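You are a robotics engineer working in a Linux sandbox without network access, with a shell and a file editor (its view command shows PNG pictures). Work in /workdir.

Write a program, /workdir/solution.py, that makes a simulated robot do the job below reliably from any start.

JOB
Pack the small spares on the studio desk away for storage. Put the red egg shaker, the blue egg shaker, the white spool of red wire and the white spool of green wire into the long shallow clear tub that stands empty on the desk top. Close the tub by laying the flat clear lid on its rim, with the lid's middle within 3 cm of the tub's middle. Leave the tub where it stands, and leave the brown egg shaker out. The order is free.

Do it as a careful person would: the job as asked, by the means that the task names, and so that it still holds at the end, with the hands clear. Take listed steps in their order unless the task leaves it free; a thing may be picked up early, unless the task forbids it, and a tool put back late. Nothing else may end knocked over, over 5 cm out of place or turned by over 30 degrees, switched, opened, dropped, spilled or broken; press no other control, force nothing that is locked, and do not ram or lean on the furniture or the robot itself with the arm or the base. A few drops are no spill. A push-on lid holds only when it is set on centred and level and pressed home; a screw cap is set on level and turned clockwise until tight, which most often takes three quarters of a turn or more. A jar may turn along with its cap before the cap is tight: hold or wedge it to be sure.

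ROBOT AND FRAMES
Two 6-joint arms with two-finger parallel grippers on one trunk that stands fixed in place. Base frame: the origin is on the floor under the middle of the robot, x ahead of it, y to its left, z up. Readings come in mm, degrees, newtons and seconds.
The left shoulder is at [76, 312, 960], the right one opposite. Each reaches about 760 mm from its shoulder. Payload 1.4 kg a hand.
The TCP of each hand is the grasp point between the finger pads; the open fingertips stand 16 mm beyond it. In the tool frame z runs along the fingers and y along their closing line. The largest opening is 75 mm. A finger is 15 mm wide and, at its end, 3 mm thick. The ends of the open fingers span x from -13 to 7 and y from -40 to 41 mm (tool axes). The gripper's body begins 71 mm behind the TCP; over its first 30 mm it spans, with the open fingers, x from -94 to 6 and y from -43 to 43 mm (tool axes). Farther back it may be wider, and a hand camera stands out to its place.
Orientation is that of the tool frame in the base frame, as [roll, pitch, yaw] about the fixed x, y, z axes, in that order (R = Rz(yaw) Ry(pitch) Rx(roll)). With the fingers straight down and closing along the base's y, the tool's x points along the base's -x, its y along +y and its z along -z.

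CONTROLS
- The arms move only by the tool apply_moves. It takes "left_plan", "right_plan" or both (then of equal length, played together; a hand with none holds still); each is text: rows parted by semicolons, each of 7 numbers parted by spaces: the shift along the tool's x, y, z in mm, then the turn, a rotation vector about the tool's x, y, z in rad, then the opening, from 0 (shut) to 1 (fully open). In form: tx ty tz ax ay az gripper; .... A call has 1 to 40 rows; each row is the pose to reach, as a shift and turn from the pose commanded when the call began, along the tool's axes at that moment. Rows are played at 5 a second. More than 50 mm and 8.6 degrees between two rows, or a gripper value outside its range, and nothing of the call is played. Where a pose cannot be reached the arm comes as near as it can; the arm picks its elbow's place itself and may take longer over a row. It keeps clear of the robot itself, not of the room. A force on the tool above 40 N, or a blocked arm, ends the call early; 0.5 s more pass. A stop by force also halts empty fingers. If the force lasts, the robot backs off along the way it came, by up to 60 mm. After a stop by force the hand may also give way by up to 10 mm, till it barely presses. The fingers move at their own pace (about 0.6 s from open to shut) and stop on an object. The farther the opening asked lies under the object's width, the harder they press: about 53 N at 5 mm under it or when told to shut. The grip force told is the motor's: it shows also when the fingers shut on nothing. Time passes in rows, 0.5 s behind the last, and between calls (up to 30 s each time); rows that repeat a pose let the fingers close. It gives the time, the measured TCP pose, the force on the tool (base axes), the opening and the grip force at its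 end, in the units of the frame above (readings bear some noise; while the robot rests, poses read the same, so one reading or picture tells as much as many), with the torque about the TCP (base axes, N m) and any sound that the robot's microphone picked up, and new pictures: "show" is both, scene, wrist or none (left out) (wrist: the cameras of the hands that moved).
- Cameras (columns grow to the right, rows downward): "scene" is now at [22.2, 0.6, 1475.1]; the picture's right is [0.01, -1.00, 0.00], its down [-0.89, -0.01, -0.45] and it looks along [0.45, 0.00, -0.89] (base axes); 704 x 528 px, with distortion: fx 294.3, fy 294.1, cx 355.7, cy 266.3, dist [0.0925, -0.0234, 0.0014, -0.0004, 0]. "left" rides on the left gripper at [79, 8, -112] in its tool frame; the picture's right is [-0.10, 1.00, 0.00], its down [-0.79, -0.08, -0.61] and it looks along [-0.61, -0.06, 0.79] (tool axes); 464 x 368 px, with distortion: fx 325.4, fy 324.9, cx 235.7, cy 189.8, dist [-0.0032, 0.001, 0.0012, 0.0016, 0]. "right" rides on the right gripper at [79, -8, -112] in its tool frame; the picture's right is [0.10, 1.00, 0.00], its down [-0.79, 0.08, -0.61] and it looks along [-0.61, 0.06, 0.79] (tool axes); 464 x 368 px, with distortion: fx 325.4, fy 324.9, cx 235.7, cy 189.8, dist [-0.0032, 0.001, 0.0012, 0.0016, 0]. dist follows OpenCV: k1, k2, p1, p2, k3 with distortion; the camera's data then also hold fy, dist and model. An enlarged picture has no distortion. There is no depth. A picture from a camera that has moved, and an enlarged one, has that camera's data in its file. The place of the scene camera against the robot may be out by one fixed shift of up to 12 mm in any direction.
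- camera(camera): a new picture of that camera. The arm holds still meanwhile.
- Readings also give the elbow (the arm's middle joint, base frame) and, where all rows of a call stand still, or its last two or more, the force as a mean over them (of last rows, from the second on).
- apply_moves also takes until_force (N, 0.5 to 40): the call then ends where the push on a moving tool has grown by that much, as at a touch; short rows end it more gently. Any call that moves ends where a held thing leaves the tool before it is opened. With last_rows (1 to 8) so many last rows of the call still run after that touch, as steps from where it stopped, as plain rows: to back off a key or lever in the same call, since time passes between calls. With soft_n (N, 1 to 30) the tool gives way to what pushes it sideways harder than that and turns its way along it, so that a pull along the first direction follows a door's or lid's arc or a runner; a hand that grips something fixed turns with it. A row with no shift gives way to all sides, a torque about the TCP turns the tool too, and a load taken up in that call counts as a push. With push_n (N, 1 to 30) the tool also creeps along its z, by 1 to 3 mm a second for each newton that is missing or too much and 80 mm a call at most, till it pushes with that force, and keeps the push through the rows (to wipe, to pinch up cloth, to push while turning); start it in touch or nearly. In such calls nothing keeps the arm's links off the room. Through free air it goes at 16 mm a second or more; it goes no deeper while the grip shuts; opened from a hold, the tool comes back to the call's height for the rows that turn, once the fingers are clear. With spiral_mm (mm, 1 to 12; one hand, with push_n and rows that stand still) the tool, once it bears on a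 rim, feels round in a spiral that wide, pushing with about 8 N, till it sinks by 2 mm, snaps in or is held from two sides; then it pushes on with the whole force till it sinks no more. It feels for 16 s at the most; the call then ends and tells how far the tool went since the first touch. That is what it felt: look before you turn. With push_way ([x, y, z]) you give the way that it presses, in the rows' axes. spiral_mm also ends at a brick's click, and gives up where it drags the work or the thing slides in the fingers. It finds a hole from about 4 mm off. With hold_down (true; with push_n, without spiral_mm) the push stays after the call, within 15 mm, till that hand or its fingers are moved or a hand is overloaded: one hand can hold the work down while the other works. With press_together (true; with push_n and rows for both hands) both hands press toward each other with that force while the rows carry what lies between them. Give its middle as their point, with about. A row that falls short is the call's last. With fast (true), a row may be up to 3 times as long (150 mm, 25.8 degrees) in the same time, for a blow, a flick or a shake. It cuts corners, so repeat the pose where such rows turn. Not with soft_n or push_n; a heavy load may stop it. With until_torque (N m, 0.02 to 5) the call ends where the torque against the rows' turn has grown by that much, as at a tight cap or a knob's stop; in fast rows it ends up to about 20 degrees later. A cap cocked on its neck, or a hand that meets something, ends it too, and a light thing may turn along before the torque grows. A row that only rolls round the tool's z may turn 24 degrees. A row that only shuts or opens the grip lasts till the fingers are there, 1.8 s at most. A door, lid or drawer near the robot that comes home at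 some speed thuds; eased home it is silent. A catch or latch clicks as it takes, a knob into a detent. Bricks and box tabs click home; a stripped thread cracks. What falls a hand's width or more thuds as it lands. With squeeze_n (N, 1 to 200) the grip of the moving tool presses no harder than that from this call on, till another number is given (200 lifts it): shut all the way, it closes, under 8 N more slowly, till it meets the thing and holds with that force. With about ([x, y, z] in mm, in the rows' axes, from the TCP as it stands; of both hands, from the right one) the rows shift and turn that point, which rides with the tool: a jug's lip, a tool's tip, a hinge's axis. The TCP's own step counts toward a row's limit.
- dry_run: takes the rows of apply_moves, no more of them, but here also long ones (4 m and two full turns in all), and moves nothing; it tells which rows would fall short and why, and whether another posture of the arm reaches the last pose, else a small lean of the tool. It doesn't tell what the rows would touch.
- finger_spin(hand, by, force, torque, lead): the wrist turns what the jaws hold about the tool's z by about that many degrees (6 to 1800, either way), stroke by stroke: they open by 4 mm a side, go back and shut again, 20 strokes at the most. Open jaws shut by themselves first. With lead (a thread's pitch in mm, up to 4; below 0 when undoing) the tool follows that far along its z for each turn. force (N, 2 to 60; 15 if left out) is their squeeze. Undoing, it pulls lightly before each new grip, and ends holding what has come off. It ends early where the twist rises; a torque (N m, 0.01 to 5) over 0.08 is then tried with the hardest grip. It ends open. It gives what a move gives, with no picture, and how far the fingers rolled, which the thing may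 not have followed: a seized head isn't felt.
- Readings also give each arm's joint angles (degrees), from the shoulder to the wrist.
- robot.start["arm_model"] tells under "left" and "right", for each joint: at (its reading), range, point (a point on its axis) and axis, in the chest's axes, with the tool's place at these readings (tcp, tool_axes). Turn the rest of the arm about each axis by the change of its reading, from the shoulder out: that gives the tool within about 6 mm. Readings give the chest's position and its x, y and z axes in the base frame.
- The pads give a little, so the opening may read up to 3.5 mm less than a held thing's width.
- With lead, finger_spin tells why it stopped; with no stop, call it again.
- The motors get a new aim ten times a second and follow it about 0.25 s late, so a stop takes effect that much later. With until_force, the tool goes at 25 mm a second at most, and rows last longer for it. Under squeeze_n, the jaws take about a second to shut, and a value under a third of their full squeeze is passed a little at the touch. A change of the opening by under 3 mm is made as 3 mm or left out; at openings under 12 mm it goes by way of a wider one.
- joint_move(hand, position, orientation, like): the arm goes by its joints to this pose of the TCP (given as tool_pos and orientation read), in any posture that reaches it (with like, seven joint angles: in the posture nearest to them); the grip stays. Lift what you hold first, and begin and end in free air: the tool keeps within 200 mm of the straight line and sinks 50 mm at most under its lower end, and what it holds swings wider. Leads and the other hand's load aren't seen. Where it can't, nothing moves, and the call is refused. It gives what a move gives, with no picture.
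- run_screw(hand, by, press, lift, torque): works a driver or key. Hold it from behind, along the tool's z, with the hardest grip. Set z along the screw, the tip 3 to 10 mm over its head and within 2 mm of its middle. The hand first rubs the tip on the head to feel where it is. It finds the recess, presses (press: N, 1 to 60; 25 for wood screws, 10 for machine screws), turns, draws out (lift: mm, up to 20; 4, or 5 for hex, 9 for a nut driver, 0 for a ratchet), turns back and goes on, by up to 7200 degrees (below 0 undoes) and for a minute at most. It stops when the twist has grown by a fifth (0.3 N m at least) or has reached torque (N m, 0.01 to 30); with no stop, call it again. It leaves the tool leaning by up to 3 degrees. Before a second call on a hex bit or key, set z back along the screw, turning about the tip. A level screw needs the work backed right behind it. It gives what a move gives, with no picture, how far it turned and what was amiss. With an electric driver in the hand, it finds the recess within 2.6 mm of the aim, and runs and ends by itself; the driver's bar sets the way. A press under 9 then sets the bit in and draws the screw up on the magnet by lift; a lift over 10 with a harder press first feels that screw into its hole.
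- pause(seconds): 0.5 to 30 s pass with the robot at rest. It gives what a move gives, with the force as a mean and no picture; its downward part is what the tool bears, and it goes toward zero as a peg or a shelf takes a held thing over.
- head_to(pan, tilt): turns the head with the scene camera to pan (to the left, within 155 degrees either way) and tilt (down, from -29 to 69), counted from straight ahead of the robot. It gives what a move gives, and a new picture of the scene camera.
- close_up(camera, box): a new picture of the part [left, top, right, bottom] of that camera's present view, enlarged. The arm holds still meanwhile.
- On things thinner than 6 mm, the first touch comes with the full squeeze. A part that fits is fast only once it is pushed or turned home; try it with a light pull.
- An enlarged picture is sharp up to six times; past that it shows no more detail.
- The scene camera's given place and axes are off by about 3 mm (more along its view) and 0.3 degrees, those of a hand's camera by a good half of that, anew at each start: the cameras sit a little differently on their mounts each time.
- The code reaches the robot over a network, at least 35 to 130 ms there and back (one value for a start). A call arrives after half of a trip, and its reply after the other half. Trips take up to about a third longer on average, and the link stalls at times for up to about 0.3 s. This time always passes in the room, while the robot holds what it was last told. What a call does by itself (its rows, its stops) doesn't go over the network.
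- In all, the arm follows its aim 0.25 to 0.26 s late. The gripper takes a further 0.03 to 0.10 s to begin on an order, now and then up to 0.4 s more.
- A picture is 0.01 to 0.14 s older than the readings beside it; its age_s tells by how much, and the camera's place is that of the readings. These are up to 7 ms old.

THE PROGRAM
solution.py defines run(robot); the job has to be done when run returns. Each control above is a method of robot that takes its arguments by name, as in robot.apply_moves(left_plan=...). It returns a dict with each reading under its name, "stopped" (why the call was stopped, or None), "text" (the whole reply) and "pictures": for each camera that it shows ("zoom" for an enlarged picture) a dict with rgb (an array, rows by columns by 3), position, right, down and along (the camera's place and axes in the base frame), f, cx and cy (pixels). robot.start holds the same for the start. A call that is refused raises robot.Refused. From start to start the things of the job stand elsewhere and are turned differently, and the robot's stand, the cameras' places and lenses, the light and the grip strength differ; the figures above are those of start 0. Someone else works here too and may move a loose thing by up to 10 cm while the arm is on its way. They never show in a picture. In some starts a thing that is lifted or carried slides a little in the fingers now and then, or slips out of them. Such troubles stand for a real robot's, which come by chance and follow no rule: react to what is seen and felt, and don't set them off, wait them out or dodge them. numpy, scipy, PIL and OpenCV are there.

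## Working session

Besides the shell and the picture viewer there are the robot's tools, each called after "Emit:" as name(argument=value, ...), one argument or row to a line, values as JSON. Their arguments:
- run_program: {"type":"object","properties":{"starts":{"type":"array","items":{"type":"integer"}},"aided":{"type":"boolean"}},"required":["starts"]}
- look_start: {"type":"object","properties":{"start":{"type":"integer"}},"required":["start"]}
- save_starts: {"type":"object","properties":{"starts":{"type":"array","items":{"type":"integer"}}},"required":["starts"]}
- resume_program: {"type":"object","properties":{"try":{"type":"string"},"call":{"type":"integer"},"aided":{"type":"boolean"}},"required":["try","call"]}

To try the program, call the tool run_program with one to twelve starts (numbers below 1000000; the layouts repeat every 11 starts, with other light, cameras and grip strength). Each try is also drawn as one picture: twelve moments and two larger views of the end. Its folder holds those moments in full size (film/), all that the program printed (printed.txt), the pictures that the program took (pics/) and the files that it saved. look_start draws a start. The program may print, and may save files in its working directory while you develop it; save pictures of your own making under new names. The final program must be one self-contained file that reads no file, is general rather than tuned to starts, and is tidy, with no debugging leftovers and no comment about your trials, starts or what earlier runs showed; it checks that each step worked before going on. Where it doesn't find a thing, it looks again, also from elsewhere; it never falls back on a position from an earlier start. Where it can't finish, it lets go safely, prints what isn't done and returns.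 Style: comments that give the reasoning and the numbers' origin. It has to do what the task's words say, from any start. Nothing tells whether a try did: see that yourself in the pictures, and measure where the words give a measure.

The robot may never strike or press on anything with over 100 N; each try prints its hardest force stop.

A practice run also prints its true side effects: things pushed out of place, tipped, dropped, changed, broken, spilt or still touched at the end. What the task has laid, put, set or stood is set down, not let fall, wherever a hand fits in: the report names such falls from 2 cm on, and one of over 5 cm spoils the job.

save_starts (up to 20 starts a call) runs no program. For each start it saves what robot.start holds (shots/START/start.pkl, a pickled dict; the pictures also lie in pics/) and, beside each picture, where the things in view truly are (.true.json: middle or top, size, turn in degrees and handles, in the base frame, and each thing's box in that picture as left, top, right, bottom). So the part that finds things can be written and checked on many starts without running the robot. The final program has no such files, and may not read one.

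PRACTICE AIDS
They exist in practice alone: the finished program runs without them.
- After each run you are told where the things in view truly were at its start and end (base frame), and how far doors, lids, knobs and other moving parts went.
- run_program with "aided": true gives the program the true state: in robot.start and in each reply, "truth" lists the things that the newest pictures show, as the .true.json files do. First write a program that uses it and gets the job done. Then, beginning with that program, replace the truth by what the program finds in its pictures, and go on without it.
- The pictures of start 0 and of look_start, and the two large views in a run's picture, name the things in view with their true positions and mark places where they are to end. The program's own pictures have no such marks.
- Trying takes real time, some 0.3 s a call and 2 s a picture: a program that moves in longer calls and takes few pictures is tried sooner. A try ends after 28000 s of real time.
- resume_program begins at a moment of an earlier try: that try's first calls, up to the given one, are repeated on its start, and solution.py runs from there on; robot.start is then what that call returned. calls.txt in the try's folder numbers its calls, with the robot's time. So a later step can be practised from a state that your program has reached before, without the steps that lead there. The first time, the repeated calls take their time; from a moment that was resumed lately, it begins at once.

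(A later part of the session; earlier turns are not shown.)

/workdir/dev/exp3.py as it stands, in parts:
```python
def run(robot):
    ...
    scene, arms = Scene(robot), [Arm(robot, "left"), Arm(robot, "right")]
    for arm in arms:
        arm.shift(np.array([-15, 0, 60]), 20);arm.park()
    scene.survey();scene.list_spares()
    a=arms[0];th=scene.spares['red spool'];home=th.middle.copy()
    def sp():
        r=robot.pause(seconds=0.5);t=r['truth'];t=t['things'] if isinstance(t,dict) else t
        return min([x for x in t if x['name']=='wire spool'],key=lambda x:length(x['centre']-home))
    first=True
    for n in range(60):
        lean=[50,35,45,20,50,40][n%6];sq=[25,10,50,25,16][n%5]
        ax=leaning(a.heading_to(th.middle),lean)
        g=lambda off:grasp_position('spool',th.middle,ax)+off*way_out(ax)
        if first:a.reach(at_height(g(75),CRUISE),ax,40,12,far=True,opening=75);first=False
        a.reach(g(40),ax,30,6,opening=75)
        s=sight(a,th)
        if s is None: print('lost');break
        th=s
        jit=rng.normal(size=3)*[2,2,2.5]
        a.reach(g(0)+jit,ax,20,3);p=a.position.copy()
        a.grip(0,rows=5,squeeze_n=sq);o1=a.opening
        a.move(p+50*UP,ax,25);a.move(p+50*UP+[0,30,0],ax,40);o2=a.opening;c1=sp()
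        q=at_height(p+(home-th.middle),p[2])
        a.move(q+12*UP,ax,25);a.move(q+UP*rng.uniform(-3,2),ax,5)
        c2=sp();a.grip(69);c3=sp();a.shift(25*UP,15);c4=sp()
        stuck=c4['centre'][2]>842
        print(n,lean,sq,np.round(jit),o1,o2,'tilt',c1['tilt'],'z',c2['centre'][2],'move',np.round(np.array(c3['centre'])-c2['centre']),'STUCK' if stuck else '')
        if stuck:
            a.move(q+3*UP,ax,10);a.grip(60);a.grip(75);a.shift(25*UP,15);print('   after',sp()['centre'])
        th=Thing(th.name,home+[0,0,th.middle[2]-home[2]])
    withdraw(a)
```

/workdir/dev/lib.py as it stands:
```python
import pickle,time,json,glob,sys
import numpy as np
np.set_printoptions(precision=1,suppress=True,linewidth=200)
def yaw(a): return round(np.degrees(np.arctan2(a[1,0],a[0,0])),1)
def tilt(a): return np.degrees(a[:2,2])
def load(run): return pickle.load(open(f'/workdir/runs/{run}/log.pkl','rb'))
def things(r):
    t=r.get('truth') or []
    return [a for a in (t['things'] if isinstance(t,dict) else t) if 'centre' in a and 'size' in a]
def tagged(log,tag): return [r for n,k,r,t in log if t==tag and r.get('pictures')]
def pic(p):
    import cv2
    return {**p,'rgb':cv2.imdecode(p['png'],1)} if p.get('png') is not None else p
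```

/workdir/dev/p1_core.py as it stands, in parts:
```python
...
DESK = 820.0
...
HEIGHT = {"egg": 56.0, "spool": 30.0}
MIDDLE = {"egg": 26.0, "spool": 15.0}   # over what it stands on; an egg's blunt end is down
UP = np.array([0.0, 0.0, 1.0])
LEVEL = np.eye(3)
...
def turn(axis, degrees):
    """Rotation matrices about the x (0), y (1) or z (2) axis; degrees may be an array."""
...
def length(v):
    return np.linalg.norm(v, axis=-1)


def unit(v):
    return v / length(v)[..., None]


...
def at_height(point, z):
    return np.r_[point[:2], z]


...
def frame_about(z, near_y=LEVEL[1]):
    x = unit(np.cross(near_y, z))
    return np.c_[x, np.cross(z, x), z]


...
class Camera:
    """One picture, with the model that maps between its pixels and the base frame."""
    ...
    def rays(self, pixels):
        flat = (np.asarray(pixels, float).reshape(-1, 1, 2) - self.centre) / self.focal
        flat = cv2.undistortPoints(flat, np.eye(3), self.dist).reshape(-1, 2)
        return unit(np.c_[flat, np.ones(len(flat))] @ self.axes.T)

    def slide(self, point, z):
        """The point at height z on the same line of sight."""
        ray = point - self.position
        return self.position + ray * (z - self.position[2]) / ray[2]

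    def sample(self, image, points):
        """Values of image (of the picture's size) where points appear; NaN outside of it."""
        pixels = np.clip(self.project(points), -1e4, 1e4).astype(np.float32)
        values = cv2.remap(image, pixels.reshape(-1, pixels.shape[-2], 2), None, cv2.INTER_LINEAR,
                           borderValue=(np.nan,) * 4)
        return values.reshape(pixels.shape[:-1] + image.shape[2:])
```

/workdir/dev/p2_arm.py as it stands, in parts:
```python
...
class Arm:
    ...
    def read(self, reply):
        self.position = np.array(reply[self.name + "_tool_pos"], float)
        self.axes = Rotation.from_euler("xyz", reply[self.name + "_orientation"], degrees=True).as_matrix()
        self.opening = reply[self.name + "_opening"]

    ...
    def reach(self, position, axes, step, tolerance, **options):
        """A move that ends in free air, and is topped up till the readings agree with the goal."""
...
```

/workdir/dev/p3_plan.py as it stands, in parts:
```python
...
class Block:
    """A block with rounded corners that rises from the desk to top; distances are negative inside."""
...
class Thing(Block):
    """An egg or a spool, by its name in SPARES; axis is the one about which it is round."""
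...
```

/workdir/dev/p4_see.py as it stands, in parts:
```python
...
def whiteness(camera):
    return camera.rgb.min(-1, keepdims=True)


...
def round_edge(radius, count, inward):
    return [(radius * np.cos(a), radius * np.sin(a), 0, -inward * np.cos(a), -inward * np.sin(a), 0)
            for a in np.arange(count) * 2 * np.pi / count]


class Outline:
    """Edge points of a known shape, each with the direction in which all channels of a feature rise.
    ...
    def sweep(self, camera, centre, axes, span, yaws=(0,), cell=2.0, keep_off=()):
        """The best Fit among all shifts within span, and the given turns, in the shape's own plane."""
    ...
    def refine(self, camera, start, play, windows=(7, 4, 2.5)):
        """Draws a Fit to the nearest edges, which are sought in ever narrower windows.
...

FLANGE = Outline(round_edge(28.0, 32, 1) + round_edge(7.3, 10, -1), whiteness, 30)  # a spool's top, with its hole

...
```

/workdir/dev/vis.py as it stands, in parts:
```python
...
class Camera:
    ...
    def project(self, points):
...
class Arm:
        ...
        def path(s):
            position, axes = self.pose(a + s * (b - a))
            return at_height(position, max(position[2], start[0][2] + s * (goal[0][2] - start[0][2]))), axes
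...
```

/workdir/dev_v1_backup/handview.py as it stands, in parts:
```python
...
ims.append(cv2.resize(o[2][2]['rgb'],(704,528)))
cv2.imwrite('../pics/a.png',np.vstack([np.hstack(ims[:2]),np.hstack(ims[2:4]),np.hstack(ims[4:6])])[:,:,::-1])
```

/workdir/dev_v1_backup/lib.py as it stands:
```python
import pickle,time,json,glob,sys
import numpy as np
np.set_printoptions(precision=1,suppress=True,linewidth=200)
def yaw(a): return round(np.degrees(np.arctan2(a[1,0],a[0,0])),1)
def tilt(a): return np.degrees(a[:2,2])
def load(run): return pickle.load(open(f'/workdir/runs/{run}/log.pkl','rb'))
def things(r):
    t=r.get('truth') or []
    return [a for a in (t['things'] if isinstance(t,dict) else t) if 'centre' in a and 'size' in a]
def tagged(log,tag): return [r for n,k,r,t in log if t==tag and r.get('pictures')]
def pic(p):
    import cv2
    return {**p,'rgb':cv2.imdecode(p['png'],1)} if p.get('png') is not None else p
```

Emit:
run_program(
  starts=[41,35],
  aided=true,
)

```text
start 41: the program ran to its end; ended at 33 s after 20 calls; force stops 0; side effects: none; picture: runs/013_start41/film.png
truly, at the start (base frame, mm): wire spool middle [530.0, 355.0, 835.0], turned -177.0 degrees; clear tub top [536.0, 31.0, 823.0], turned -178.0 degrees; egg shaker middle [595.0, 303.0, 848.0], turned -93.0 degrees; egg shaker middle [504.0, -285.0, 848.0], turned -102.0 degrees; wire spool middle [584.0, -272.0, 835.0], turned -173.0 degrees; tub lid middle [510.0, -420.0, 873.0], turned -90.0 degrees; clear tub middle [536.0, 31.0, 857.0], turned -178.0 degrees; fuse box middle [510.0, -420.0, 845.0], turned -90.0 degrees; white note key middle [479.0, 511.0, 610.0], slid to -0.0 (shut 0.0, open 9.0); white note key middle [479.0, 487.0, 610.0],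 slid to -0.0 (shut 0.0, open 9.0); white note key middle [487.0, 536.0, 610.0], slid to -0.0 (shut 0.0, open 9.0); white note key middle [487.0, 462.0, 610.0], slid to -0.0 (shut 0.0, open 9.0); white note key middle [487.0, 556.0, 610.0], slid to -0.0 (shut 0.0, open 9.0); white note key middle [479.0, 581.0, 610.0], slid to -0.0 (shut 0.0, open 9.0); white note key middle [487.0, 442.0, 610.0], slid to -0.0 (shut 0.0, open 9.0); white note key middle [479.0, 417.0, 610.0], slid to -0.0 (shut 0.0, open 9.0)
truly, at the end (base frame, mm): wire spool middle [530.0, 355.0, 835.0], turned -177.0 degrees; clear tub top [536.0, 31.0, 823.0], turned -178.0 degrees; egg shaker middle [595.0, 303.0, 848.0], turned -93.0 degrees; egg shaker middle [504.0, -285.0, 848.0], turned -102.0 degrees; wire spool middle [584.0, -272.0, 835.0], turned -173.0 degrees; tub lid middle [510.0, -420.0, 873.0], turned -90.0 degrees; clear tub middle [536.0, 31.0, 857.0], turned -178.0 degrees; guitar pick middle [380.0, -689.0, 821.0], turned -90.0 degrees; copper tumbler middle [440.0, -725.0, 888.0], turned -90.0 degrees; fuse box middle [510.0, -420.0, 845.0], turned -90.0 degrees
truly, parts that move: white note key slides from 0 (shut) to 9 (open) mm: -0 at the start, -0 to -0 on the way, -0 at the end; black note key slides from 0 (shut) to 9 (open) mm: -0 at the start, -0 to -0 on the way, -0 at the end; step thirteen pad button slides from 0 (shut) to 3 (open) mm: -0 at the start, -0 to -0 on the way, -0 at the end; filter box mid knob turns from 0 (shut) to 270 (open) degrees: 135 at the start, 135 to 135 on the way, 135 at the end; filter box low knob turns from 0 (shut) to 270 (open) degrees: 135 at the start, 135 to 135 on the way, 135 at the end; filter box high knob turns from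 0 (shut) to 270 (open) degrees: 135 at the start, 135 to 135 on the way, 135 at the end; transport save button slides from 0 (shut) to 3 (open) mm: -0 at the start, -0 to -0 on the way, -0 at the end
lost

start 35: the program ran to its end; ended at 31 s after 20 calls; force stops 0; side effects: none; picture: runs/013_start35/film.png
truly, at the start (base frame, mm): wire spool middle [524.0, 351.0, 835.0], turned -123.0 degrees; clear tub top [530.0, 50.0, 823.0], turned 0.0 degrees; egg shaker middle [541.0, 445.0, 848.0], turned -176.0 degrees; egg shaker middle [461.0, -218.0, 848.0], turned -163.0 degrees; wire spool middle [555.0, -187.0, 835.0], turned 93.0 degrees; tub lid middle [510.0, -370.0, 873.0], turned -90.0 degrees; clear tub middle [530.0, 50.0, 857.0], turned 0.0 degrees; fuse box middle [510.0, -370.0, 845.0], turned -90.0 degrees; white note key middle [479.0, 537.0, 610.0], slid to -0.0 (shut 0.0, open 9.0); white note key middle [479.0, 561.0, 610.0], slid to -0.0 (shut 0.0, open 9.0); white note key middle [487.0, 512.0, 610.0], slid to -0.0 (shut 0.0, open 9.0); white note key middle [487.0, 492.0, 610.0], slid to -0.0 (shut 0.0, open 9.0); step thirteen pad button middle [338.0, -420.0, 587.0], slid to -0.0 (shut 0.0, open 3.0); white note key middle [479.0, 467.0, 610.0], slid to -0.0 (shut 0.0, open 9.0); white note key middle [487.0, 586.0, 610.0], slid to -0.0 (shut 0.0, open 9.0); white note key middle [479.0, -262.0, 610.0], slid to -0.0 (shut 0.0, open 9.0)
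truly, at the end (base frame, mm): wire spool middle [524.0, 351.0, 835.0], turned -123.0 degrees; clear tub top [530.0, 50.0, 823.0], turned 0.0 degrees; egg shaker middle [541.0, 445.0, 848.0], turned -176.0 degrees; egg shaker middle [461.0, -218.0, 848.0], turned -163.0 degrees; wire spool middle [555.0, -187.0, 835.0], turned 93.0 degrees; tub lid middle [510.0, -370.0, 873.0], turned -90.0 degrees; clear tub middle [530.0, 50.0, 857.0], turned 0.0 degrees; guitar pick middle [380.0, -639.0, 821.0], turned -90.0 degrees; copper tumbler middle [440.0, -675.0, 888.0], turned -90.0 degrees; fuse box middle [510.0, -370.0, 845.0], turned -90.0 degrees
truly, parts that move: white note key slides from 0 (shut) to 9 (open) mm: -0 at the start, -0 to -0 on the way, -0 at the end; step thirteen pad button slides from 0 (shut) to 3 (open) mm: -0 at the start, -0 to -0 on the way, -0 at the end; step nine pad button slides from 0 (shut) to 3 (open) mm: -0 at the start, -0 to -0 on the way, -0 at the end; step five pad button slides from 0 (shut) to 3 (open) mm: -0 at the start, -0 to -0 on the way, -0 at the end; step fourteen pad button slides from 0 (shut) to 3 (open) mm: -0 at the start, -0 to -0 on the way, -0 at the end; filter box high knob turns from 0 (shut) to 270 (open) degrees: 135 at the start, 135 to 135 on the way, 135 at the end; filter box mid knob turns from 0 (shut) to 270 (open) degrees: 135 at the start, 135 to 135 on the way, 135 at the end; filter box low knob turns from 0 (shut) to 270 (open) degrees: 135 at the start, 135 to 135 on the way, 135 at the end
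lost
```

```bash
cd /workdir/dev; python3 - <<'EOF'
s=open('exp3.py').read()
s=s.replace("a.reach(g(40),ax,30,6,opening=75)","a.reach(g(70),ax,30,8,opening=75)")
s=s.replace("if s is None: print('lost');break\n        th=s","if s is None: print('lost')\n        th=s or th")
s=s.replace("print(n,lean,sq,np.round(jit),o1,o2,'tilt',c1['tilt'],'z',c2['centre'][2],'move',np.round(np.array(c3['centre'])-c2['centre']),'STUCK' if stuck else '')",
"out.append((n,lean,sq,*np.round(jit),o1,o2,c1['tilt'],c2['centre'][2],*np.round(np.array(c3['centre'])-c2['centre']),stuck));np.savetxt('out.txt',np.array(out,float),'%.1f')")
s=s.replace("first=True","first=True;out=[]")
open('exp3.py','w').write(s)
EOF
cat p1_core.py p2_arm.py p3_plan.py p4_see.py p5_eyes.py p6_spares.py exp3.py > ../solution.py
```

```text
(no output)
```

Emit:
run_program(
  starts=[41,35],
  aided=true,
)

```text
start 41: the program ran to its end; ended at 1315 s after 875 calls; force stops 0; side effects: none; picture: runs/014_start41/film.png
truly, at the start (base frame, mm): wire spool middle [530.0, 355.0, 835.0], turned -177.0 degrees; clear tub top [536.0, 31.0, 823.0], turned -178.0 degrees; egg shaker middle [595.0, 303.0, 848.0], turned -93.0 degrees; egg shaker middle [504.0, -285.0, 848.0], turned -102.0 degrees; wire spool middle [584.0, -272.0, 835.0], turned -173.0 degrees; tub lid middle [510.0, -420.0, 873.0], turned -90.0 degrees; clear tub middle [536.0, 31.0, 857.0], turned -178.0 degrees; fuse box middle [510.0, -420.0, 845.0], turned -90.0 degrees; white note key middle [479.0, 511.0, 610.0], slid to -0.0 (shut 0.0, open 9.0); white note key middle [479.0, 487.0, 610.0], slid to -0.0 (shut 0.0, open 9.0); white note key middle [487.0, 536.0, 610.0], slid to -0.0 (shut 0.0, open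 9.0); white note key middle [487.0, 462.0, 610.0], slid to -0.0 (shut 0.0, open 9.0); white note key middle [487.0, 556.0, 610.0], slid to -0.0 (shut 0.0, open 9.0); white note key middle [479.0, 581.0, 610.0], slid to -0.0 (shut 0.0, open 9.0); white note key middle [487.0, 442.0, 610.0], slid to -0.0 (shut 0.0, open 9.0); white note key middle [479.0, 417.0, 610.0], slid to -0.0 (shut 0.0, open 9.0)
truly, at the end (base frame, mm): wire spool middle [532.0, 350.0, 835.0], turned -174.0 degrees; clear tub top [536.0, 31.0, 823.0], turned -178.0 degrees; egg shaker middle [595.0, 303.0, 848.0], turned -93.0 degrees; egg shaker middle [504.0, -285.0, 848.0], turned -102.0 degrees; wire spool middle [584.0, -272.0, 835.0], turned -173.0 degrees; tub lid middle [510.0, -420.0, 873.0], turned -90.0 degrees; clear tub middle [536.0, 31.0, 857.0], turned -178.0 degrees; guitar pick middle [380.0, -689.0, 821.0], turned -90.0 degrees; copper tumbler middle [440.0, -725.0, 888.0], turned -90.0 degrees; fuse box middle [510.0, -420.0, 845.0], turned -90.0 degrees
truly, parts that move: white note key slides from 0 (shut) to 9 (open) mm: -0 at the start, -0 to -0 on the way, -0 at the end; black note key slides from 0 (shut) to 9 (open) mm: -0 at the start, -0 to -0 on the way, -0 at the end; step thirteen pad button slides from 0 (shut) to 3 (open) mm: -0 at the start, -0 to -0 on the way, -0 at the end; filter box mid knob turns from 0 (shut) to 270 (open) degrees: 135 at the start, 135 to 135 on the way, 135 at the end; filter box low knob turns from 0 (shut) to 270 (open) degrees: 135 at the start, 135 to 135 on the way, 135 at the end; filter box high knob turns from 0 (shut) to 270 (open) degrees: 135 at the start, 135 to 135 on the way, 135 at the end; transport mix fader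 slides from 0 (shut) to 80 (open) mm: 40 at the start, 40 to 40 on the way, 40 at the end; transport save button slides from 0 (shut) to 3 (open) mm: -0 at the start, -0 to -0 on the way, -0 at the end
lost

start 35: the program crashed; ended at 24 s after 17 calls; force stops 1, the hardest at 40 N; side effects: none; picture: runs/014_start35/film.png
truly, at the start (base frame, mm): wire spool middle [524.0, 351.0, 835.0], turned -123.0 degrees; clear tub top [530.0, 50.0, 823.0], turned 0.0 degrees; egg shaker middle [541.0, 445.0, 848.0], turned -176.0 degrees; egg shaker middle [461.0, -218.0, 848.0], turned -163.0 degrees; wire spool middle [555.0, -187.0, 835.0], turned 93.0 degrees; tub lid middle [510.0, -370.0, 873.0], turned -90.0 degrees; clear tub middle [530.0, 50.0, 857.0], turned 0.0 degrees; fuse box middle [510.0, -370.0, 845.0], turned -90.0 degrees; white note key middle [479.0, 537.0, 610.0], slid to -0.0 (shut 0.0, open 9.0); white note key middle [479.0, 561.0, 610.0], slid to -0.0 (shut 0.0, open 9.0); white note key middle [487.0, 512.0, 610.0], slid to -0.0 (shut 0.0, open 9.0); white note key middle [487.0, 492.0, 610.0], slid to -0.0 (shut 0.0, open 9.0); step thirteen pad button middle [338.0, -420.0, 587.0], slid to -0.0 (shut 0.0, open 3.0); white note key middle [479.0, 467.0, 610.0], slid to -0.0 (shut 0.0, open 9.0); white note key middle [487.0, 586.0, 610.0], slid to -0.0 (shut 0.0, open 9.0); white note key middle [479.0, -262.0, 610.0], slid to -0.0 (shut 0.0, open 9.0)
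truly, at the end (base frame, mm): wire spool middle [524.0, 351.0, 835.0], turned -123.0 degrees; clear tub top [530.0, 50.0, 823.0], turned 0.0 degrees; egg shaker middle [541.0, 445.0, 848.0], turned -176.0 degrees; egg shaker middle [461.0, -218.0, 848.0], turned -163.0 degrees; wire spool middle [555.0, -187.0, 835.0], turned 93.0 degrees; tub lid middle [510.0, -370.0, 873.0], turned -90.0 degrees; clear tub middle [530.0, 50.0, 857.0], turned 0.0 degrees; filter box middle [725.0, 390.0, 831.0], turned -90.0 degrees; filter box high knob middle [731.0, 352.0, 850.0], turned to 135.0 degrees (shut 0.0, open 270.0); filter box mid knob middle [731.0, 390.0, 850.0], turned to 135.0 degrees (shut 0.0, open 270.0); black note key middle [521.0, 361.0, 617.0], slid to -0.0 (shut 0.0, open 9.0); black note key middle [521.0, 314.0, 617.0], slid to -0.0 (shut 0.0, open 9.0); black note key middle [521.0, 385.0, 617.0], slid to -0.0 (shut 0.0, open 9.0); black note key middle [521.0, 291.0, 617.0], slid to -0.0 (shut 0.0, open 9.0); black note key middle [521.0, 408.0, 617.0], slid to -0.0 (shut 0.0, open 9.0); white note key middle [487.0, 348.0, 610.0], slid to -0.0 (shut 0.0, open 9.0)
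truly, parts that move: white note key slides from 0 (shut) to 9 (open) mm: -0 at the start, -0 to -0 on the way, -0 at the end; step thirteen pad button slides from 0 (shut) to 3 (open) mm: -0 at the start, -0 to -0 on the way, -0 at the end; step nine pad button slides from 0 (shut) to 3 (open) mm: -0 at the start, -0 to -0 on the way, -0 at the end; step five pad button slides from 0 (shut) to 3 (open) mm: -0 at the start, -0 to -0 on the way, -0 at the end; step fourteen pad button slides from 0 (shut) to 3 (open) mm: -0 at the start, -0 to -0 on the way, -0 at the end; filter box high knob turns from 0 (shut) to 270 (open) degrees: 135 at the start, 135 to 135 on the way, 135 at the end; filter box mid knob turns from 0 (shut) to 270 (open) degrees: 135 at the start, 135 to 135 on the way, 135 at the end; filter box low knob turns from 0 (shut) to 270 (open) degrees: 135 at the start, 135 to 135 on the way, 135 at the end
lost
Traceback (most recent call last):
  File "solution.py", line 1029, in run
    a.reach(g(0)+jit,ax,20,3);p=a.position.copy()
    ~~~~~~~^^^^^^^^^^^^^^^^^^
  File "solution.py", line 280, in reach
    self.move(position, axes, step, **options)
    ~~~~~~~~~^^^^^^^^^^^^^^^^^^^^^^^^^^^^^^^^^
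  File "solution.py", line 275, in move
    self.follow(route((self.position, self.axes), (position, self.within_reach(position, axes))), step, **options)
    ~~~~~~~~~~~^^^^^^^^^^^^^^^^^^^^^^^^^^^^^^^^^^^^^^^^^^^^^^^^^^^^^^^^^^^^^^^^^^^^^^^^^^^^^^^^^^^^^^^^^^^^^^^^^^^
  File "solution.py", line 270, in follow
    self.play(rows, **options)
    ~~~~~~~~~^^^^^^^^^^^^^^^^^
  File "solution.py", line 330, in play
    raise Setback(f"the {self.name} arm was {reply['stopped']}")
<run_path>.Setback: the left arm was stopped in row 7 (left hand): the force on the tool passed its limit at 40 N (the readings are from after the stop); the commanded pose is now the measured one
```

```bash
cd /workdir/dev; cat ../runs/014_start41/out.txt | awk '{printf "%d L%d S%d jit %d %d %d o %.1f %.1f t%d z%d mv %d %d %d %s\n",$1,$2,$3,$4,$5,$6,$7,$8,$9,$10,$11,$12,$13,($14>0?"STUCK":"")}' | sort -k3,3 -k2,2 | column -c 200; ls ../runs/014_start35/pics | tail -3
```

```text
015_zoom.png
019_left.json
019_left.pngbash: column: command not found
```

```bash
cd /workdir/dev; cat ../runs/014_start41/out.txt | awk '{printf "L%d S%d j %d %d %d o %.1f %.1f t%d z%d mv %d %d %d %s\n",$2,$3,$4,$5,$6,$7,$8,$9,$10,$11,$12,$13,($14>0?"STUCK":"")}' | sort -k2,2 -k1,1 | paste - - 
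```

```text
L20 S10 j -2 -1 3 o 54.5 54.5 t1 z835 mv 0 0 0 	L20 S10 j -2 0 1 o 54.5 54.5 t0 z835 mv 1 -1 0 
L35 S10 j -1 2 -4 o 53.5 53.5 t2 z835 mv 0 0 0 	L35 S10 j 0 1 -3 o 53.8 53.8 t1 z835 mv 0 0 0 
L40 S10 j -1 -1 0 o 54.5 54.5 t2 z835 mv 0 0 0 	L40 S10 j 0 -2 1 o 54.5 54.5 t2 z835 mv 0 0 0 
L45 S10 j 0 1 2 o 54.5 54.5 t1 z835 mv 0 1 0 	L45 S10 j 1 2 -3 o 54.1 54.1 t1 z835 mv 0 0 0 
L50 S10 j -2 -1 0 o 54.5 54.5 t2 z835 mv 0 0 0 	L50 S10 j 1 -4 -7 o 53.5 53.5 t2 z835 mv 0 0 0 
L50 S10 j 3 3 1 o 53.8 53.8 t2 z835 mv 0 0 0 	L50 S10 j 4 -5 4 o 54.5 54.5 t2 z835 mv 1 0 0 
L20 S16 j 0 -1 3 o 54.1 54.1 t0 z835 mv 0 0 0 	L20 S16 j 0 2 0 o 53.8 53.8 t1 z835 mv 0 0 0 
L35 S16 j -1 -3 0 o 54.1 54.1 t1 z835 mv 0 0 0 	L35 S16 j 0 -1 0 o 54.1 54.1 t1 z835 mv 0 0 0 
L40 S16 j 1 -4 2 o 54.5 54.5 t2 z835 mv 0 0 0 	L40 S16 j 1 0 1 o 54.5 54.5 t1 z835 mv 0 0 0 
L45 S16 j -2 -2 2 o 54.5 54.5 t2 z835 mv 0 0 0 	L45 S16 j 0 -4 2 o 54.5 54.5 t2 z835 mv 1 0 0 
L50 S16 j -2 -2 3 o 54.5 54.5 t2 z835 mv 0 0 0 	L50 S16 j 0 0 -2 o 53.8 53.8 t2 z835 mv 0 1 0 
L50 S16 j 2 -3 0 o 54.5 54.5 t2 z835 mv 0 0 0 	L50 S16 j 2 1 1 o 54.5 54.5 t1 z835 mv 0 0 0 
L20 S25 j 0 0 -1 o 53.5 53.5 t1 z835 mv 0 0 0 	L20 S25 j 0 3 -1 o 53.5 53.5 t0 z835 mv 1 0 0 
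L20 S25 j 1 -2 -2 o 54.1 54.1 t1 z839 mv 0 -1 -4 	L20 S25 j 2 1 3 o 53.5 53.5 t1 z836 mv 1 0 -1 
L35 S25 j -1 -1 -2 o 54.1 54.1 t1 z835 mv 0 0 0 	L35 S25 j -2 1 -3 o 53.5 53.5 t1 z835 mv 0 0 0 
L35 S25 j -4 -1 -2 o 53.5 53.5 t1 z835 mv 0 0 0 	L35 S25 j 1 0 -3 o 53.5 53.5 t1 z835 mv 0 0 0 
L40 S25 j -1 -1 1 o 54.1 54.1 t1 z835 mv 0 0 0 	L40 S25 j -4 0 -2 o 54.1 54.1 t1 z835 mv 0 0 0 
L40 S25 j 1 -1 0 o 54.1 54.1 t1 z835 mv 0 0 0 	L40 S25 j 1 0 -2 o 53.8 53.8 t2 z835 mv 0 0 0 
L45 S25 j -4 -1 3 o 54.5 54.5 t2 z835 mv 0 0 0 	L45 S25 j 0 -1 -1 o 53.8 53.8 t1 z835 mv 0 0 0 
L45 S25 j 1 -1 -4 o 53.5 53.5 t1 z835 mv 0 0 0 	L45 S25 j 1 1 1 o 54.1 54.1 t2 z835 mv 0 0 0 
L50 S25 j -1 0 1 o 54.5 54.5 t2 z835 mv 1 0 0 	L50 S25 j -1 3 1 o 53.1 53.1 t4 z835 mv 0 0 0 
L50 S25 j -4 1 3 o 54.5 54.5 t1 z835 mv 0 0 0 	L50 S25 j 0 -1 -1 o 53.8 53.8 t1 z835 mv 1 0 0 
L50 S25 j 0 1 -2 o 54.1 54.1 t2 z835 mv 0 0 0 	L50 S25 j 3 1 0 o 53.5 53.5 t2 z835 mv 0 0 0 
L50 S25 j 3 3 -7 o 53.5 53.5 t2 z835 mv 1 0 0 	L50 S25 j 3 4 3 o 54.1 54.1 t2 z835 mv 0 0 0 
L20 S50 j 0 -1 -1 o 53.5 53.5 t0 z835 mv 0 0 0 	L20 S50 j 4 -4 2 o 53.1 53.1 t0 z835 mv 0 0 0 
L35 S50 j -3 1 -4 o 53.8 53.8 t1 z835 mv 0 0 0 	L35 S50 j 3 2 1 o 53.5 53.5 t1 z835 mv 1 0 0 
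L40 S50 j -1 1 -1 o 54.1 54.1 t1 z835 mv 1 0 0 	L40 S50 j 3 -1 1 o 53.5 53.5 t1 z835 mv 0 0 0 
L45 S50 j 3 0 5 o 54.1 54.1 t2 z835 mv 0 0 0 	L45 S50 j 4 -2 -3 o 53.1 53.1 t1 z835 mv 1 0 0 
L50 S50 j -3 1 1 o 54.1 54.1 t2 z835 mv 1 0 0 	L50 S50 j -6 0 1 o 54.1 54.1 t1 z835 mv 0 0 0 
L50 S50 j 0 -1 0 o 53.8 53.8 t2 z835 mv 0 -1 0 	L50 S50 j 1 -4 -1 o 53.8 53.8 t2 z835 mv 1 0 0 
```

View /workdir/runs/014_start35/pics/019_left.png

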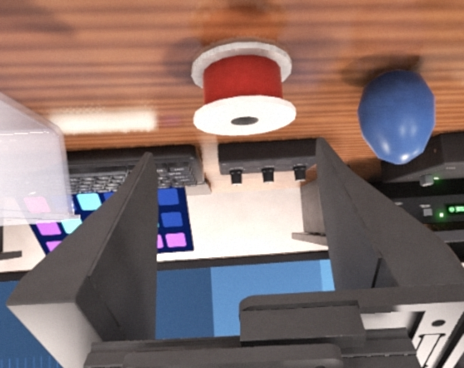

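```bash
cd /workdir/dev; python3 - <<'EOF'
s=open('p4_see.py').read()
i=s.index('FLANGE = Outline(')
s=s[:i]+'''def tint(camera, colour, evening):
    """How much of an egg's or a wire's colour a pixel has; evening, 0 to 1, evens out light and shade."""
    red, green, blue = np.split(camera.rgb, 3, axis=-1)
    amounts = {"red": red - 2 * green + np.minimum(blue, green + 12),  # wood is red, too, but with much green
               "green": green - red, "blue": blue - red}
    return amounts[colour] * (100 / (camera.rgb.max(-1, keepdims=True) + 10))**evening


# Profiles as (radius, height over the middle), fitted to pictures.
EGG_PROFILE = [(21 * np.cos(a) * (1 - 0.12 * np.sin(a)), 29 * np.sin(a) + 2) for a in np.radians(range(-90, 91, 9))]
FLANGE_R, CORE_R, CORE_H = 27.8, 22.3, 12.2
LYING = list(turn(2, range(0, 360, 30))[:, :, 0])  # axes of a thing that has fallen over


def silhouette(profile, axis, distance):
    """A body that is round about axis, as a polygon across the line of sight, which runs along z."""
    ring = turn(2, range(0, 360, 6))[:, :, 0]
    points = np.concatenate([radius * ring + height * UP for radius, height in profile]) @ frame_about(axis).T
    return cv2.convexHull(np.float32(points[:, :2] * distance / (distance + points[:, 2:])))[:, 0]


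def polygon_edges(polygon, inward, in_front=()):
    """Edges every 4 mm round a polygon, save where others are in front of it."""
    run = np.r_[0, np.cumsum(length(np.diff(polygon, axis=0, append=polygon[:1])))]
    before, points, after = (np.transpose([np.interp(np.arange(0, run[-1], 4) + s, run[:-1], v, period=run[-1])
                                           for v in polygon.T]) for s in (-1, 0, 1))
    return [(x, y, 0, -inward * dy, inward * dx, 0) for (x, y), (dx, dy) in zip(points, unit(after - before))
            if all(cv2.pointPolygonTest(other, (x, y), True) < -1.5 for other in in_front)]


def round_outline(kind, axis, distance, image):
    if kind == "egg":
        return Outline(polygon_edges(silhouette(EGG_PROFILE, axis, distance), 1), lambda camera: image, 8)
    axis = axis if axis[2] < 0 else -axis  # toward the camera
    near, core, far = (silhouette([(radius, z) for z in heights], axis, distance) for radius, heights in
                       ((FLANGE_R, (15, CORE_H)), (CORE_R, (CORE_H, -CORE_H)), (FLANGE_R, (-CORE_H, -15))))
    edges = polygon_edges(near, 1) + polygon_edges(core, -1, [near]) + polygon_edges(far, 1, [near, core])
    return Outline(edges, lambda camera: image, 20)


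def find_round(camera, thing, span, depth, other_axes=()):
    """The thing within span of its middle across the line of sight, and within depth along it: (share, Thing).

    Its distance comes from its size. The other axes are tried only if its own fits badly.
    """
    image = tint(camera, thing.colour, 0.5)
    if thing.kind == "spool":  # the flanges are brighter than the desk, the wire darker
        image = whiteness(camera) - np.maximum(image, 0)

    def match(axis):
        middle = thing.middle
        # A spool's outline changes with the side it is seen from, so it is drawn anew where it was found.
        for across, along in ((span, depth), (6, 8)):
            sight, distance = unit(middle - camera.position), length(middle - camera.position)
            frame = frame_about(sight, camera.axes[:, 1])
            outline = round_outline(thing.kind, axis @ frame, distance, image)
            fit = max((outline.sweep(camera, middle + off * sight, frame, across, cell=1.0)
                       for off in np.linspace(-along, along, 2 + int(50 * along / distance))), key=lambda f: f.share)
            fit = outline.refine(camera, fit, (5, 5, 0.1 * distance, 0, 0, 0), (2.5, 2))
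            middle = fit.centre
        return fit.share, Thing(thing.name, middle, axis)

    share, found = match(thing.axis)
    others = [match(axis) for axis in other_axes] if share < 0.75 else []
    return max([(share, found), *others], key=lambda pair: pair[0] + 0.15 * (pair[1] is found))


def colour_patches(camera, colour):
    """Where things would stand that show as patches of that colour, of a size that may be an egg's."""
    image, middles = tint(camera, colour, 1)[..., 0], []
    for level in (40, 20):  # per cent of the brightness; behind clear plastic the colours are paler
        mask = cv2.morphologyEx((image > level).astype(np.uint8), cv2.MORPH_OPEN, np.ones((5, 5), np.uint8))
        _, _, stats, pixels = cv2.connectedComponentsWithStats(mask)
        for area, ray in zip(stats[1:, cv2.CC_STAT_AREA], camera.rays(pixels)[1:]):
            middle = camera.slide(camera.position + ray, DESK + MIDDLE["egg"])
            area = area * ((middle - camera.position) @ camera.axes[:, 2] / camera.focal[0])**2
            if ray[2] < -0.2 and 400 < area < 4000 and all(length(middle - other) > 8 for other in middles):
                middles.append(middle)  # a whole egg shows 1500 to 1900 square mm
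    return middles


FLANGE = Outline(round_edge(28.0, 32, 1) + round_edge(7.3, 10, -1), whiteness, 30)  # a spool's top, with its hole


def wire_colour(camera, middle):
    """The colour of the wire under a spool's top flange, on the side that faces the camera."""
    toward = unit((camera.position - middle) * [1, 1, 0])
    points = middle - 3 * UP + 22 * turn(2, np.linspace(-40, 40, 9)) @ toward
    red, green, _ = np.median(np.nan_to_num(camera.sample(camera.rgb, points)), axis=0)
    return "red" if red > 1.12 * green else "green"


def find_spools(camera, centre, span):
    """Up to two spools that stand within span of centre, by their tops: (share, Thing)."""
    found = []
    for _ in range(2):
        taken = [Block(thing.centre, 0, (45, 45), 0, 45) for _, thing in found]
        fit = FLANGE.sweep(camera, at_height(centre, DESK + HEIGHT["spool"]), LEVEL, span, cell=1.5, keep_off=taken)
        fit = FLANGE.refine(camera, fit, (5, 5, 0, 0, 0, 0), (4, 3, 2))
        if fit.share < 0.6:
            break
        middle = fit.centre - MIDDLE["spool"] * UP
        found.append((fit.share, Thing(wire_colour(camera, middle) + " spool", middle)))
    return found
'''
open('p4_new.py','w').write(s)
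EOF
mv p4_see.py old/p4_see_v2a.py; mv p4_new.py p4_see.py
cat > mkset.py <<'EOF'
# collects wrist sightings with the truth into sights.pkl
from lib import *
from scipy.spatial.transform import Rotation as R
import os
out=[]
for d in sorted(glob.glob('/workdir/runs/0*_start*')):
    if int(d.split('/')[-1][:3])<8 or not os.path.exists(d+'/log.pkl'):continue
    run=d.split('/')[-1];log=load(run)
    last={};name=None
    for i,(n,k,r,tag) in enumerate(log):
        if n=='apply_moves':last=r
        if n=='note' and k['what']=='plan_packing' and k['v'][0]: plan=k['v'][0][0];name=plan['thing']['name']
        if n=='camera' and 'sight' in tag and r.get('truth') and name:
            a=k['camera'];tcp=np.array(last[a+'_tool_pos'])
            T=[t for t in things(r) if t['name']==('egg shaker' if 'egg' in name else 'wire spool') and t['centre'][0]<800]
            if not T:continue
            t=min(T,key=lambda t:np.linalg.norm(np.array(t['centre'])-tcp))
            if np.linalg.norm(np.array(t['centre'])-tcp)>110:continue
            ax=R.from_euler('xyz',last[a+'_orientation'],degrees=True).as_matrix();held='carry' in tag
            axis=ax@plan['pick']['axes'].T@[0,0,1] if held else np.array([0,0,1.])
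            out.append(dict(run=run,i=i,arm=a,tcp=tcp,axes=ax,axis=axis,name=name,truth=t,pic=r['pictures'][a],held=held,lean=plan['pick']['lean']))
pickle.dump(out,open('sights.pkl','wb'));print(len(out))
EOF
python3 mkset.py
cat > t12.py <<'EOF'
from lib import *
import vis as S,cv2
kind=sys.argv[1]
if len(sys.argv)>2:exec(sys.argv[2])
D=[e for e in pickle.load(open('sights.pkl','rb')) if kind in e['name']]
out=[];rng=np.random.default_rng(0);t0=time.time()
for e in D:
    cam=S.Camera(pic(e['pic']));c=np.array(e['truth']['centre'])-[0,0,2*(kind=='egg')]
    g=c+rng.normal(size=3)*7+[0,0,3]
    sh,t=S.find_round(cam,S.Thing(e['name'],g,e['axis']),25,24)
    out.append((sh,e['held'],*(t.middle-c),(t.middle-c)@S.unit(c-cam.position),'red' in e['name']))
    if (sh<.62 or np.linalg.norm(t.middle-c)>15) and len(sys.argv)<4: print(e['run'],e['i'],e['name'],'H' if e['held'] else ' ',e['lean'],int(np.linalg.norm(e['tcp']-c)),f'{sh:.2f}',t.middle-c)
o=np.array(out,float);np.set_printoptions(precision=2)
for h in(0,1):
  for r in(0,1):x=o[(o[:,1]==h)&(o[:,-1]==r)];print(h,r,len(x),x.mean(0)[[0,2,3,4,5]],x.std(0)[[0,2,3,4,5]])
print('%.2f s each'%((time.time()-t0)/len(D)))
EOF
cat p1_core.py p2_arm.py p3_plan.py p4_see.py > vis.py; python3 t12.py spool & python3 t12.py egg > egg.txt; wait; cat egg.txt
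```

```text
255
008_start33 145 green spool H 45.0 9 0.56 [2.1 3.1 1.7]
009_start35 148 green spool   25.0 85 0.85 [19.3  7.5  2.8]
009_start37 131 green spool   35.0 81 0.80 [ 1.1  6.3 13.9]
009_start37 148 green spool H 35.0 20 0.55 [ 3.2  9.4 11.5]
009_start40 150 green spool   20.0 90 0.82 [13.5  4.7  6. ]
009_start40 155 green spool   20.0 76 0.82 [13.1  6.4  5.8]
009_start40 160 green spool   20.0 68 0.83 [14.   6.1  5.7]
009_start42 97 green spool   35.0 6 0.62 [ 2.6 -0.5  0.4]
009_start42 134 red spool   45.0 13 0.59 [ 1.5 -0.6  7.9]
009_start42 143 red spool H 45.0 14 0.58 [ 6.  -5.5  7. ]
011_start36 147 green spool H 35.0 10 0.58 [11.   3.2 -3.2]
011_start40 114 green spool H 5.0 17 0.82 [ 6.4 11.7 10.2]
011_start42 112 green spool H 40.0 12 0.58 [1.7 5.4 3.7]
0 0 41 [0.81 2.65 1.9  2.73 0.42] [0.1  4.76 2.52 3.39 2.92]
0 1 45 [ 0.85  2.08 -0.01  2.99 -0.01] [0.1  2.52 2.04 3.45 2.  ]
1 0 12 [0.7  1.92 4.61 4.41 1.5 ] [0.12 3.86 3.49 4.4  4.38]
1 1 14 [ 0.79  0.41 -4.93  6.7  -1.97] [0.1  2.4  3.27 3.07 2.83]
0.06 s each
009_start37 108 red egg H 45.0 16 0.85 [ 0.2 10.5 19.1]
009_start40 75 red egg H 20.0 13 0.72 [ 7.8 17.3  6.3]
009_start41 124 red egg   5.0 99 0.18 [ 0.9 22.   9.1]
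009_start41 127 red egg   5.0 84 0.38 [-4.6 47.1 -7.6]
009_start41 164 red egg   5.0 100 0.55 [0.6 0.3 1.7]
009_start41 182 red egg   5.0 109 0.00 [ -6.6   7.2 -11.4]
009_start41 221 red egg   5.0 73 0.53 [-2.1 -2.  15.6]
009_start41 225 red egg   5.0 42 0.53 [-6.1  1.9 15.8]
009_start41 229 red egg   5.0 5 0.38 [-20.3  -0.4  23.3]
009_start41 242 red egg H 5.0 6 0.49 [-1.3 -0.7  8.6]
009_start42 229 blue egg   35.0 70 0.74 [11.  -2.5 10.3]
009_start42 246 blue egg H 35.0 13 0.72 [  8.6 -10.9  13.4]
011_start41 144 blue egg H 45.0 11 0.75 [-3.9 -7.2 13. ]
011_start42 24 red egg   25.0 8 0.53 [-2.3 13.6 -5.3]
011_start42 155 blue egg H 50.0 12 0.72 [  4.3 -14.3  13.5]
0 0 41 [ 0.93  3.76 -0.85  3.76  2.1 ] [0.08 2.7  3.55 5.06 2.84]
0 1 75 [ 0.87 -0.31  1.09  0.92 -0.65] [0.19 3.97 6.64 4.47 6.72]
1 0 12 [ 0.81  2.56 -7.08  4.13  5.5 ] [0.08 3.89 3.66 6.05 3.3 ]
1 1 15 [0.82 1.93 5.69 3.61 3.08] [0.13 3.04 5.14 5.5  4.39]
0.04 s each
```

```bash
cd /workdir/dev; for p in "27.8,22.3,12.2" "27.8,21.5,12.2" "27.8,23,12.2" "27.8,22.3,11.6" "27.8,22.3,12.8" "27.3,22,12.2" "28.3,22.3,12.2"; do echo $p; python3 t12.py spool "S.FLANGE_R,S.CORE_R,S.CORE_H=$p" q | head -4 | awk '{printf "%s | ",$0} END{print ""}' | sed 's/  */ /g' | cut -c1-330; done
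cat > t17.py <<'EOF'
from lib import *
import vis as S,cv2
D=pickle.load(open('sights.pkl','rb'));ims=[]
for a in sys.argv[1:]:
    run,i=a.split(':');e=next(e for e in D if e['run']==run and e['i']==int(i))
    cam=S.Camera(pic(e['pic']));c=np.array(e['truth']['centre'])
    sh,t=S.find_round(cam,S.Thing(e['name'],c,e['axis']),25,24)
    F=S.frame_about(S.unit(t.middle-cam.position),cam.axes[:,1]);o=S.round_outline(t.kind,t.axis@F,S.length(t.middle-cam.position),None)
    im=cv2.resize(pic(e['pic'])['rgb'][...,::-1],None,fx=2,fy=2)
    P=cam.project(t.middle+o.points@F.T)*2+.5;Q=cam.project(t.middle+(o.points+o.inward)@F.T)*2+.5
    for p,q in zip(P,Q):cv2.line(im,tuple(p.astype(int)),tuple(q.astype(int)),(0,255,255),1);cv2.circle(im,tuple(p.astype(int)),1,(255,0,255),-1)
    m=np.clip(P.mean(0).astype(int),200,[728,536]);im=im[m[1]-200:m[1]+200,m[0]-200:m[0]+200].copy()
    cv2.putText(im,f'{a[-11:]} {sh:.2f}',(5,18),0,0.6,(0,255,0),2);ims.append(im)
while len(ims)%3:ims.append(ims[0]*0)
cv2.imwrite('../pics/a.png',np.vstack([np.hstack(ims[i:i+3]) for i in range(0,len(ims),3)]))
EOF
python3 t17.py 008_start33:145 009_start37:148 009_start42:134 011_start41:96 011_start42:24 009_start37:108
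```

```text
27.8,22.3,12.2
0 0 41 [0.81 2.65 1.9 2.73 0.42] [0.1 4.76 2.52 3.39 2.92] | 0 1 45 [ 0.85 2.08 -0.01 2.99 -0.01] [0.1 2.52 2.04 3.45 2. ] | 1 0 12 [0.7 1.92 4.61 4.41 1.5 ] [0.12 3.86 3.49 4.4 4.38] | 1 1 14 [ 0.79 0.41 -4.93 6.7 -1.97] [0.1 2.4 3.27 3.07 2.83] | 
27.8,21.5,12.2
0 0 41 [ 0.83 2.24 1.71 3.15 -0.51] [0.09 4.62 2.26 3.49 2.69] | 0 1 45 [ 0.86 1.82 0.24 3.33 -0.74] [0.09 2.44 1.77 3.41 2.07] | 1 0 12 [0.77 1.02 4.15 4.94 0.15] [0.13 3.69 3.74 4.57 4.6 ] | 1 1 14 [ 0.82 -0.03 -4.89 6.85 -2.43] [0.11 2.19 3.27 3.06 2.79] | 
27.8,23,12.2
0 0 41 [0.7 2.72 2.03 2.58 0.84] [0.1 4.73 2.9 3.39 2.95] | 0 1 45 [ 0.73 2.07 -0.12 2.95 0.09] [0.09 2.55 2.15 3.37 1.95] | 1 0 12 [0.61 2.47 4.69 3.88 2.29] [0.11 4.43 3.3 4.78 4.81] | 1 1 14 [ 0.66 0.49 -4.91 6.63 -1.89] [0.07 2.8 3.28 3.1 3.03] | 
27.8,22.3,11.6
0 0 41 [ 0.83 2.22 1.94 3.02 -0.27] [0.09 4.66 2.32 3.39 2.62] | 0 1 45 [ 0.88 1.97 0.1 3.05 -0.24] [0.09 2.49 1.9 3.44 2.09] | 1 0 12 [0.77 0.78 4.37 5.2 0.08] [0.12 2.67 3.7 3.79 3.29] | 1 1 14 [ 0.82 0.22 -4.99 6.77 -2.18] [0.11 2.18 3.34 3.07 2.77] | 
27.8,22.3,12.8
0 0 41 [0.74 2.9 1.94 2.62 0.88] [0.12 4.74 2.81 3.43 3.11] | 0 1 45 [ 0.77 2.09 -0. 3. 0.02] [0.1 2.6 2.11 3.44 1.89] | 1 0 12 [0.62 1.44 4.31 4.33 0.91] [0.09 5.17 3.64 4.63 5.78] | 1 1 14 [ 0.7 0.44 -4.9 6.66 -1.94] [0.05 2.52 3.3 3.02 2.88] | 
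27.3,22,12.2
0 0 41 [ 0.79 1.69 1.75 3.92 -1.72] [0.1 4.82 2. 3.6 3.15] | 0 1 45 [ 0.83 0.94 0.44 4.54 -2.42] [0.11 2.29 1.69 3.37 2.09] | 1 0 12 [ 0.68 0.06 3.49 5.22 -1.24] [0.13 5.29 3.73 4.49 5.88] | 1 1 14 [ 0.77 -0.88 -4.55 7.49 -3.68] [0.09 2.36 3.24 2.86 2.75] | 
28.3,22.3,12.2
0 0 41 [0.83 3.4 2.05 1.73 2.15] [0.09 4.74 3.28 3.29 2.7 ] | 0 1 45 [ 0.86 3.09 -0.34 1.62 2.01] [0.1 2.89 2.56 3.65 2.18] | 1 0 12 [0.76 2.53 5.17 4.15 2.52] [0.11 3.56 3.76 4.17 4.01] | 1 1 14 [ 0.82 1.8 -5.24 5.78 -0.14] [0.11 2.64 3.42 3.16 2.85] | 
```

View /workdir/pics/a.png

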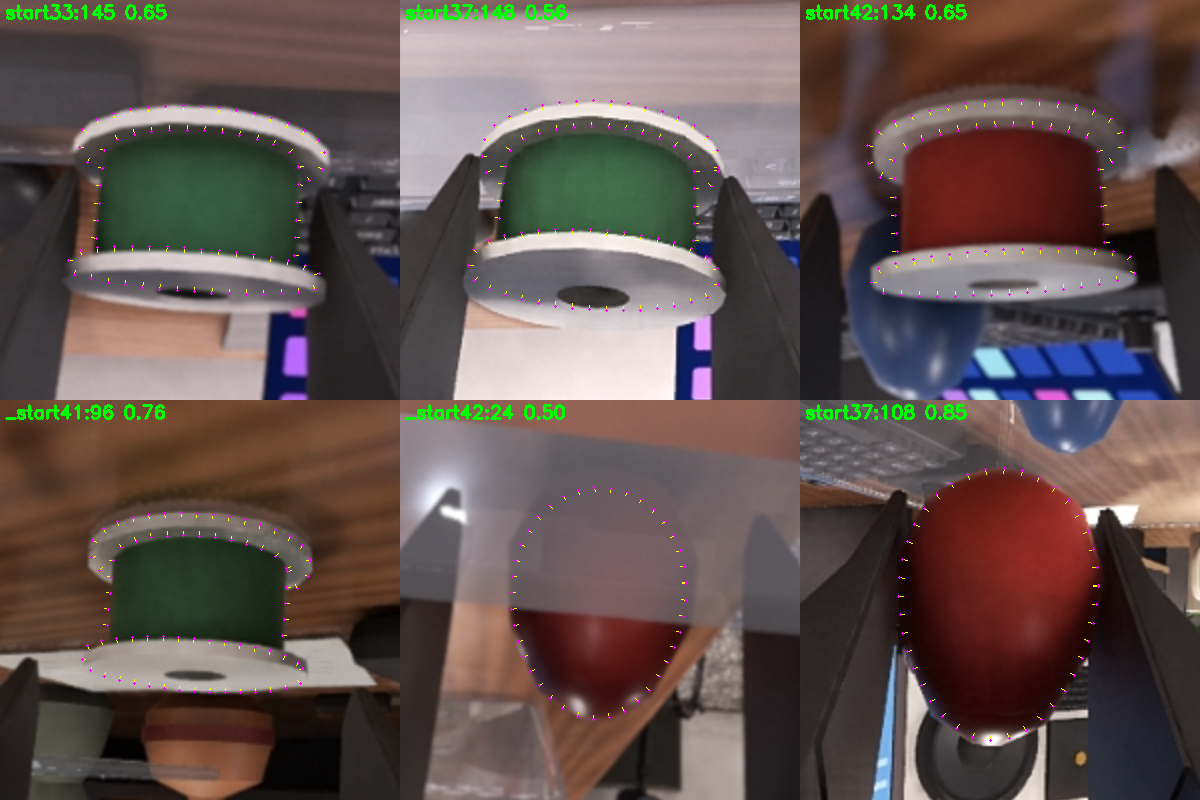

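```bash
cd /workdir/dev; for p in "28,21.7,11.5" "28,21.3,11.5" "28,21.7,11.1" "28.3,21.7,11.5" "28.3,21.9,11.7"; do echo $p; python3 t12.py spool "S.FLANGE_R,S.CORE_R,S.CORE_H=$p" q | head -4 | awk '{printf "%s | ",$0} END{print ""}' | sed 's/  */ /g' | cut -c1-330; done
```

```text
28,21.7,11.5
0 0 41 [ 0.85 2.26 1.87 2.8 -0.09] [0.09 4.75 2.44 3.31 2.62] | 0 1 45 [0.89 2.17 0.18 2.71 0.09] [0.08 2.55 1.91 3.46 2.22] | 1 0 12 [0.8 0.89 4.34 5.07 0.12] [0.09 2.67 3.78 3.98 3.47] | 1 1 14 [ 0.86 0.6 -4.99 6.35 -1.6 ] [0.1 2.34 3.33 3.07 2.73] | 
28,21.3,11.5
0 0 41 [ 0.84 2.07 1.83 2.96 -0.46] [0.09 4.78 2.41 3.39 2.75] | 0 1 45 [ 0.88 2.08 0.21 2.77 -0.05] [0.09 2.5 1.9 3.46 2.26] | 1 0 12 [ 0.82 0.39 4. 5.32 -0.66] [0.09 2.8 3.87 3.99 3.54] | 1 1 14 [ 0.85 0.23 -4.91 6.56 -2.05] [0.1 2.16 3.31 3.16 2.79] | 
28,21.7,11.1
0 0 41 [ 0.81 2.05 1.97 2.88 -0.3 ] [0.11 4.89 2.49 3.36 2.82] | 0 1 45 [0.88 2.21 0.2 2.66 0.16] [0.1 2.6 1.93 3.41 2.29] | 1 0 12 [ 0.8 0.09 4.05 5.52 -0.88] [0.09 3.11 3.94 4.01 4.01] | 1 1 14 [ 0.87 0.63 -4.98 6.33 -1.57] [0.09 2.4 3.34 3.04 2.8 ] | 
28.3,21.7,11.5
0 0 41 [0.83 2.71 2.11 2.12 1.13] [0.1 4.76 3.01 3.28 2.7 ] | 0 1 45 [ 0.88 2.84 -0.07 1.79 1.49] [0.09 2.82 2.25 3.53 2.27] | 1 0 12 [0.8 1.15 4.65 4.92 0.63] [0.08 2.67 3.91 3.95 3.6 ] | 1 1 14 [ 0.85 1.34 -5.16 5.86 -0.63] [0.09 2.6 3.42 3.23 3.01] | 
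28.3,21.9,11.7
0 0 41 [0.84 2.91 2.05 1.99 1.42] [0.09 4.73 3.1 3.25 2.66] | 0 1 45 [ 0.89 2.85 -0.1 1.76 1.56] [0.08 2.85 2.28 3.55 2.24] | 1 0 12 [0.8 1.77 4.87 4.59 1.45] [0.09 2.86 3.89 4.07 3.75] | 1 1 14 [ 0.84 1.43 -5.16 5.84 -0.53] [0.1 2.54 3.4 3.16 2.82] | 
```

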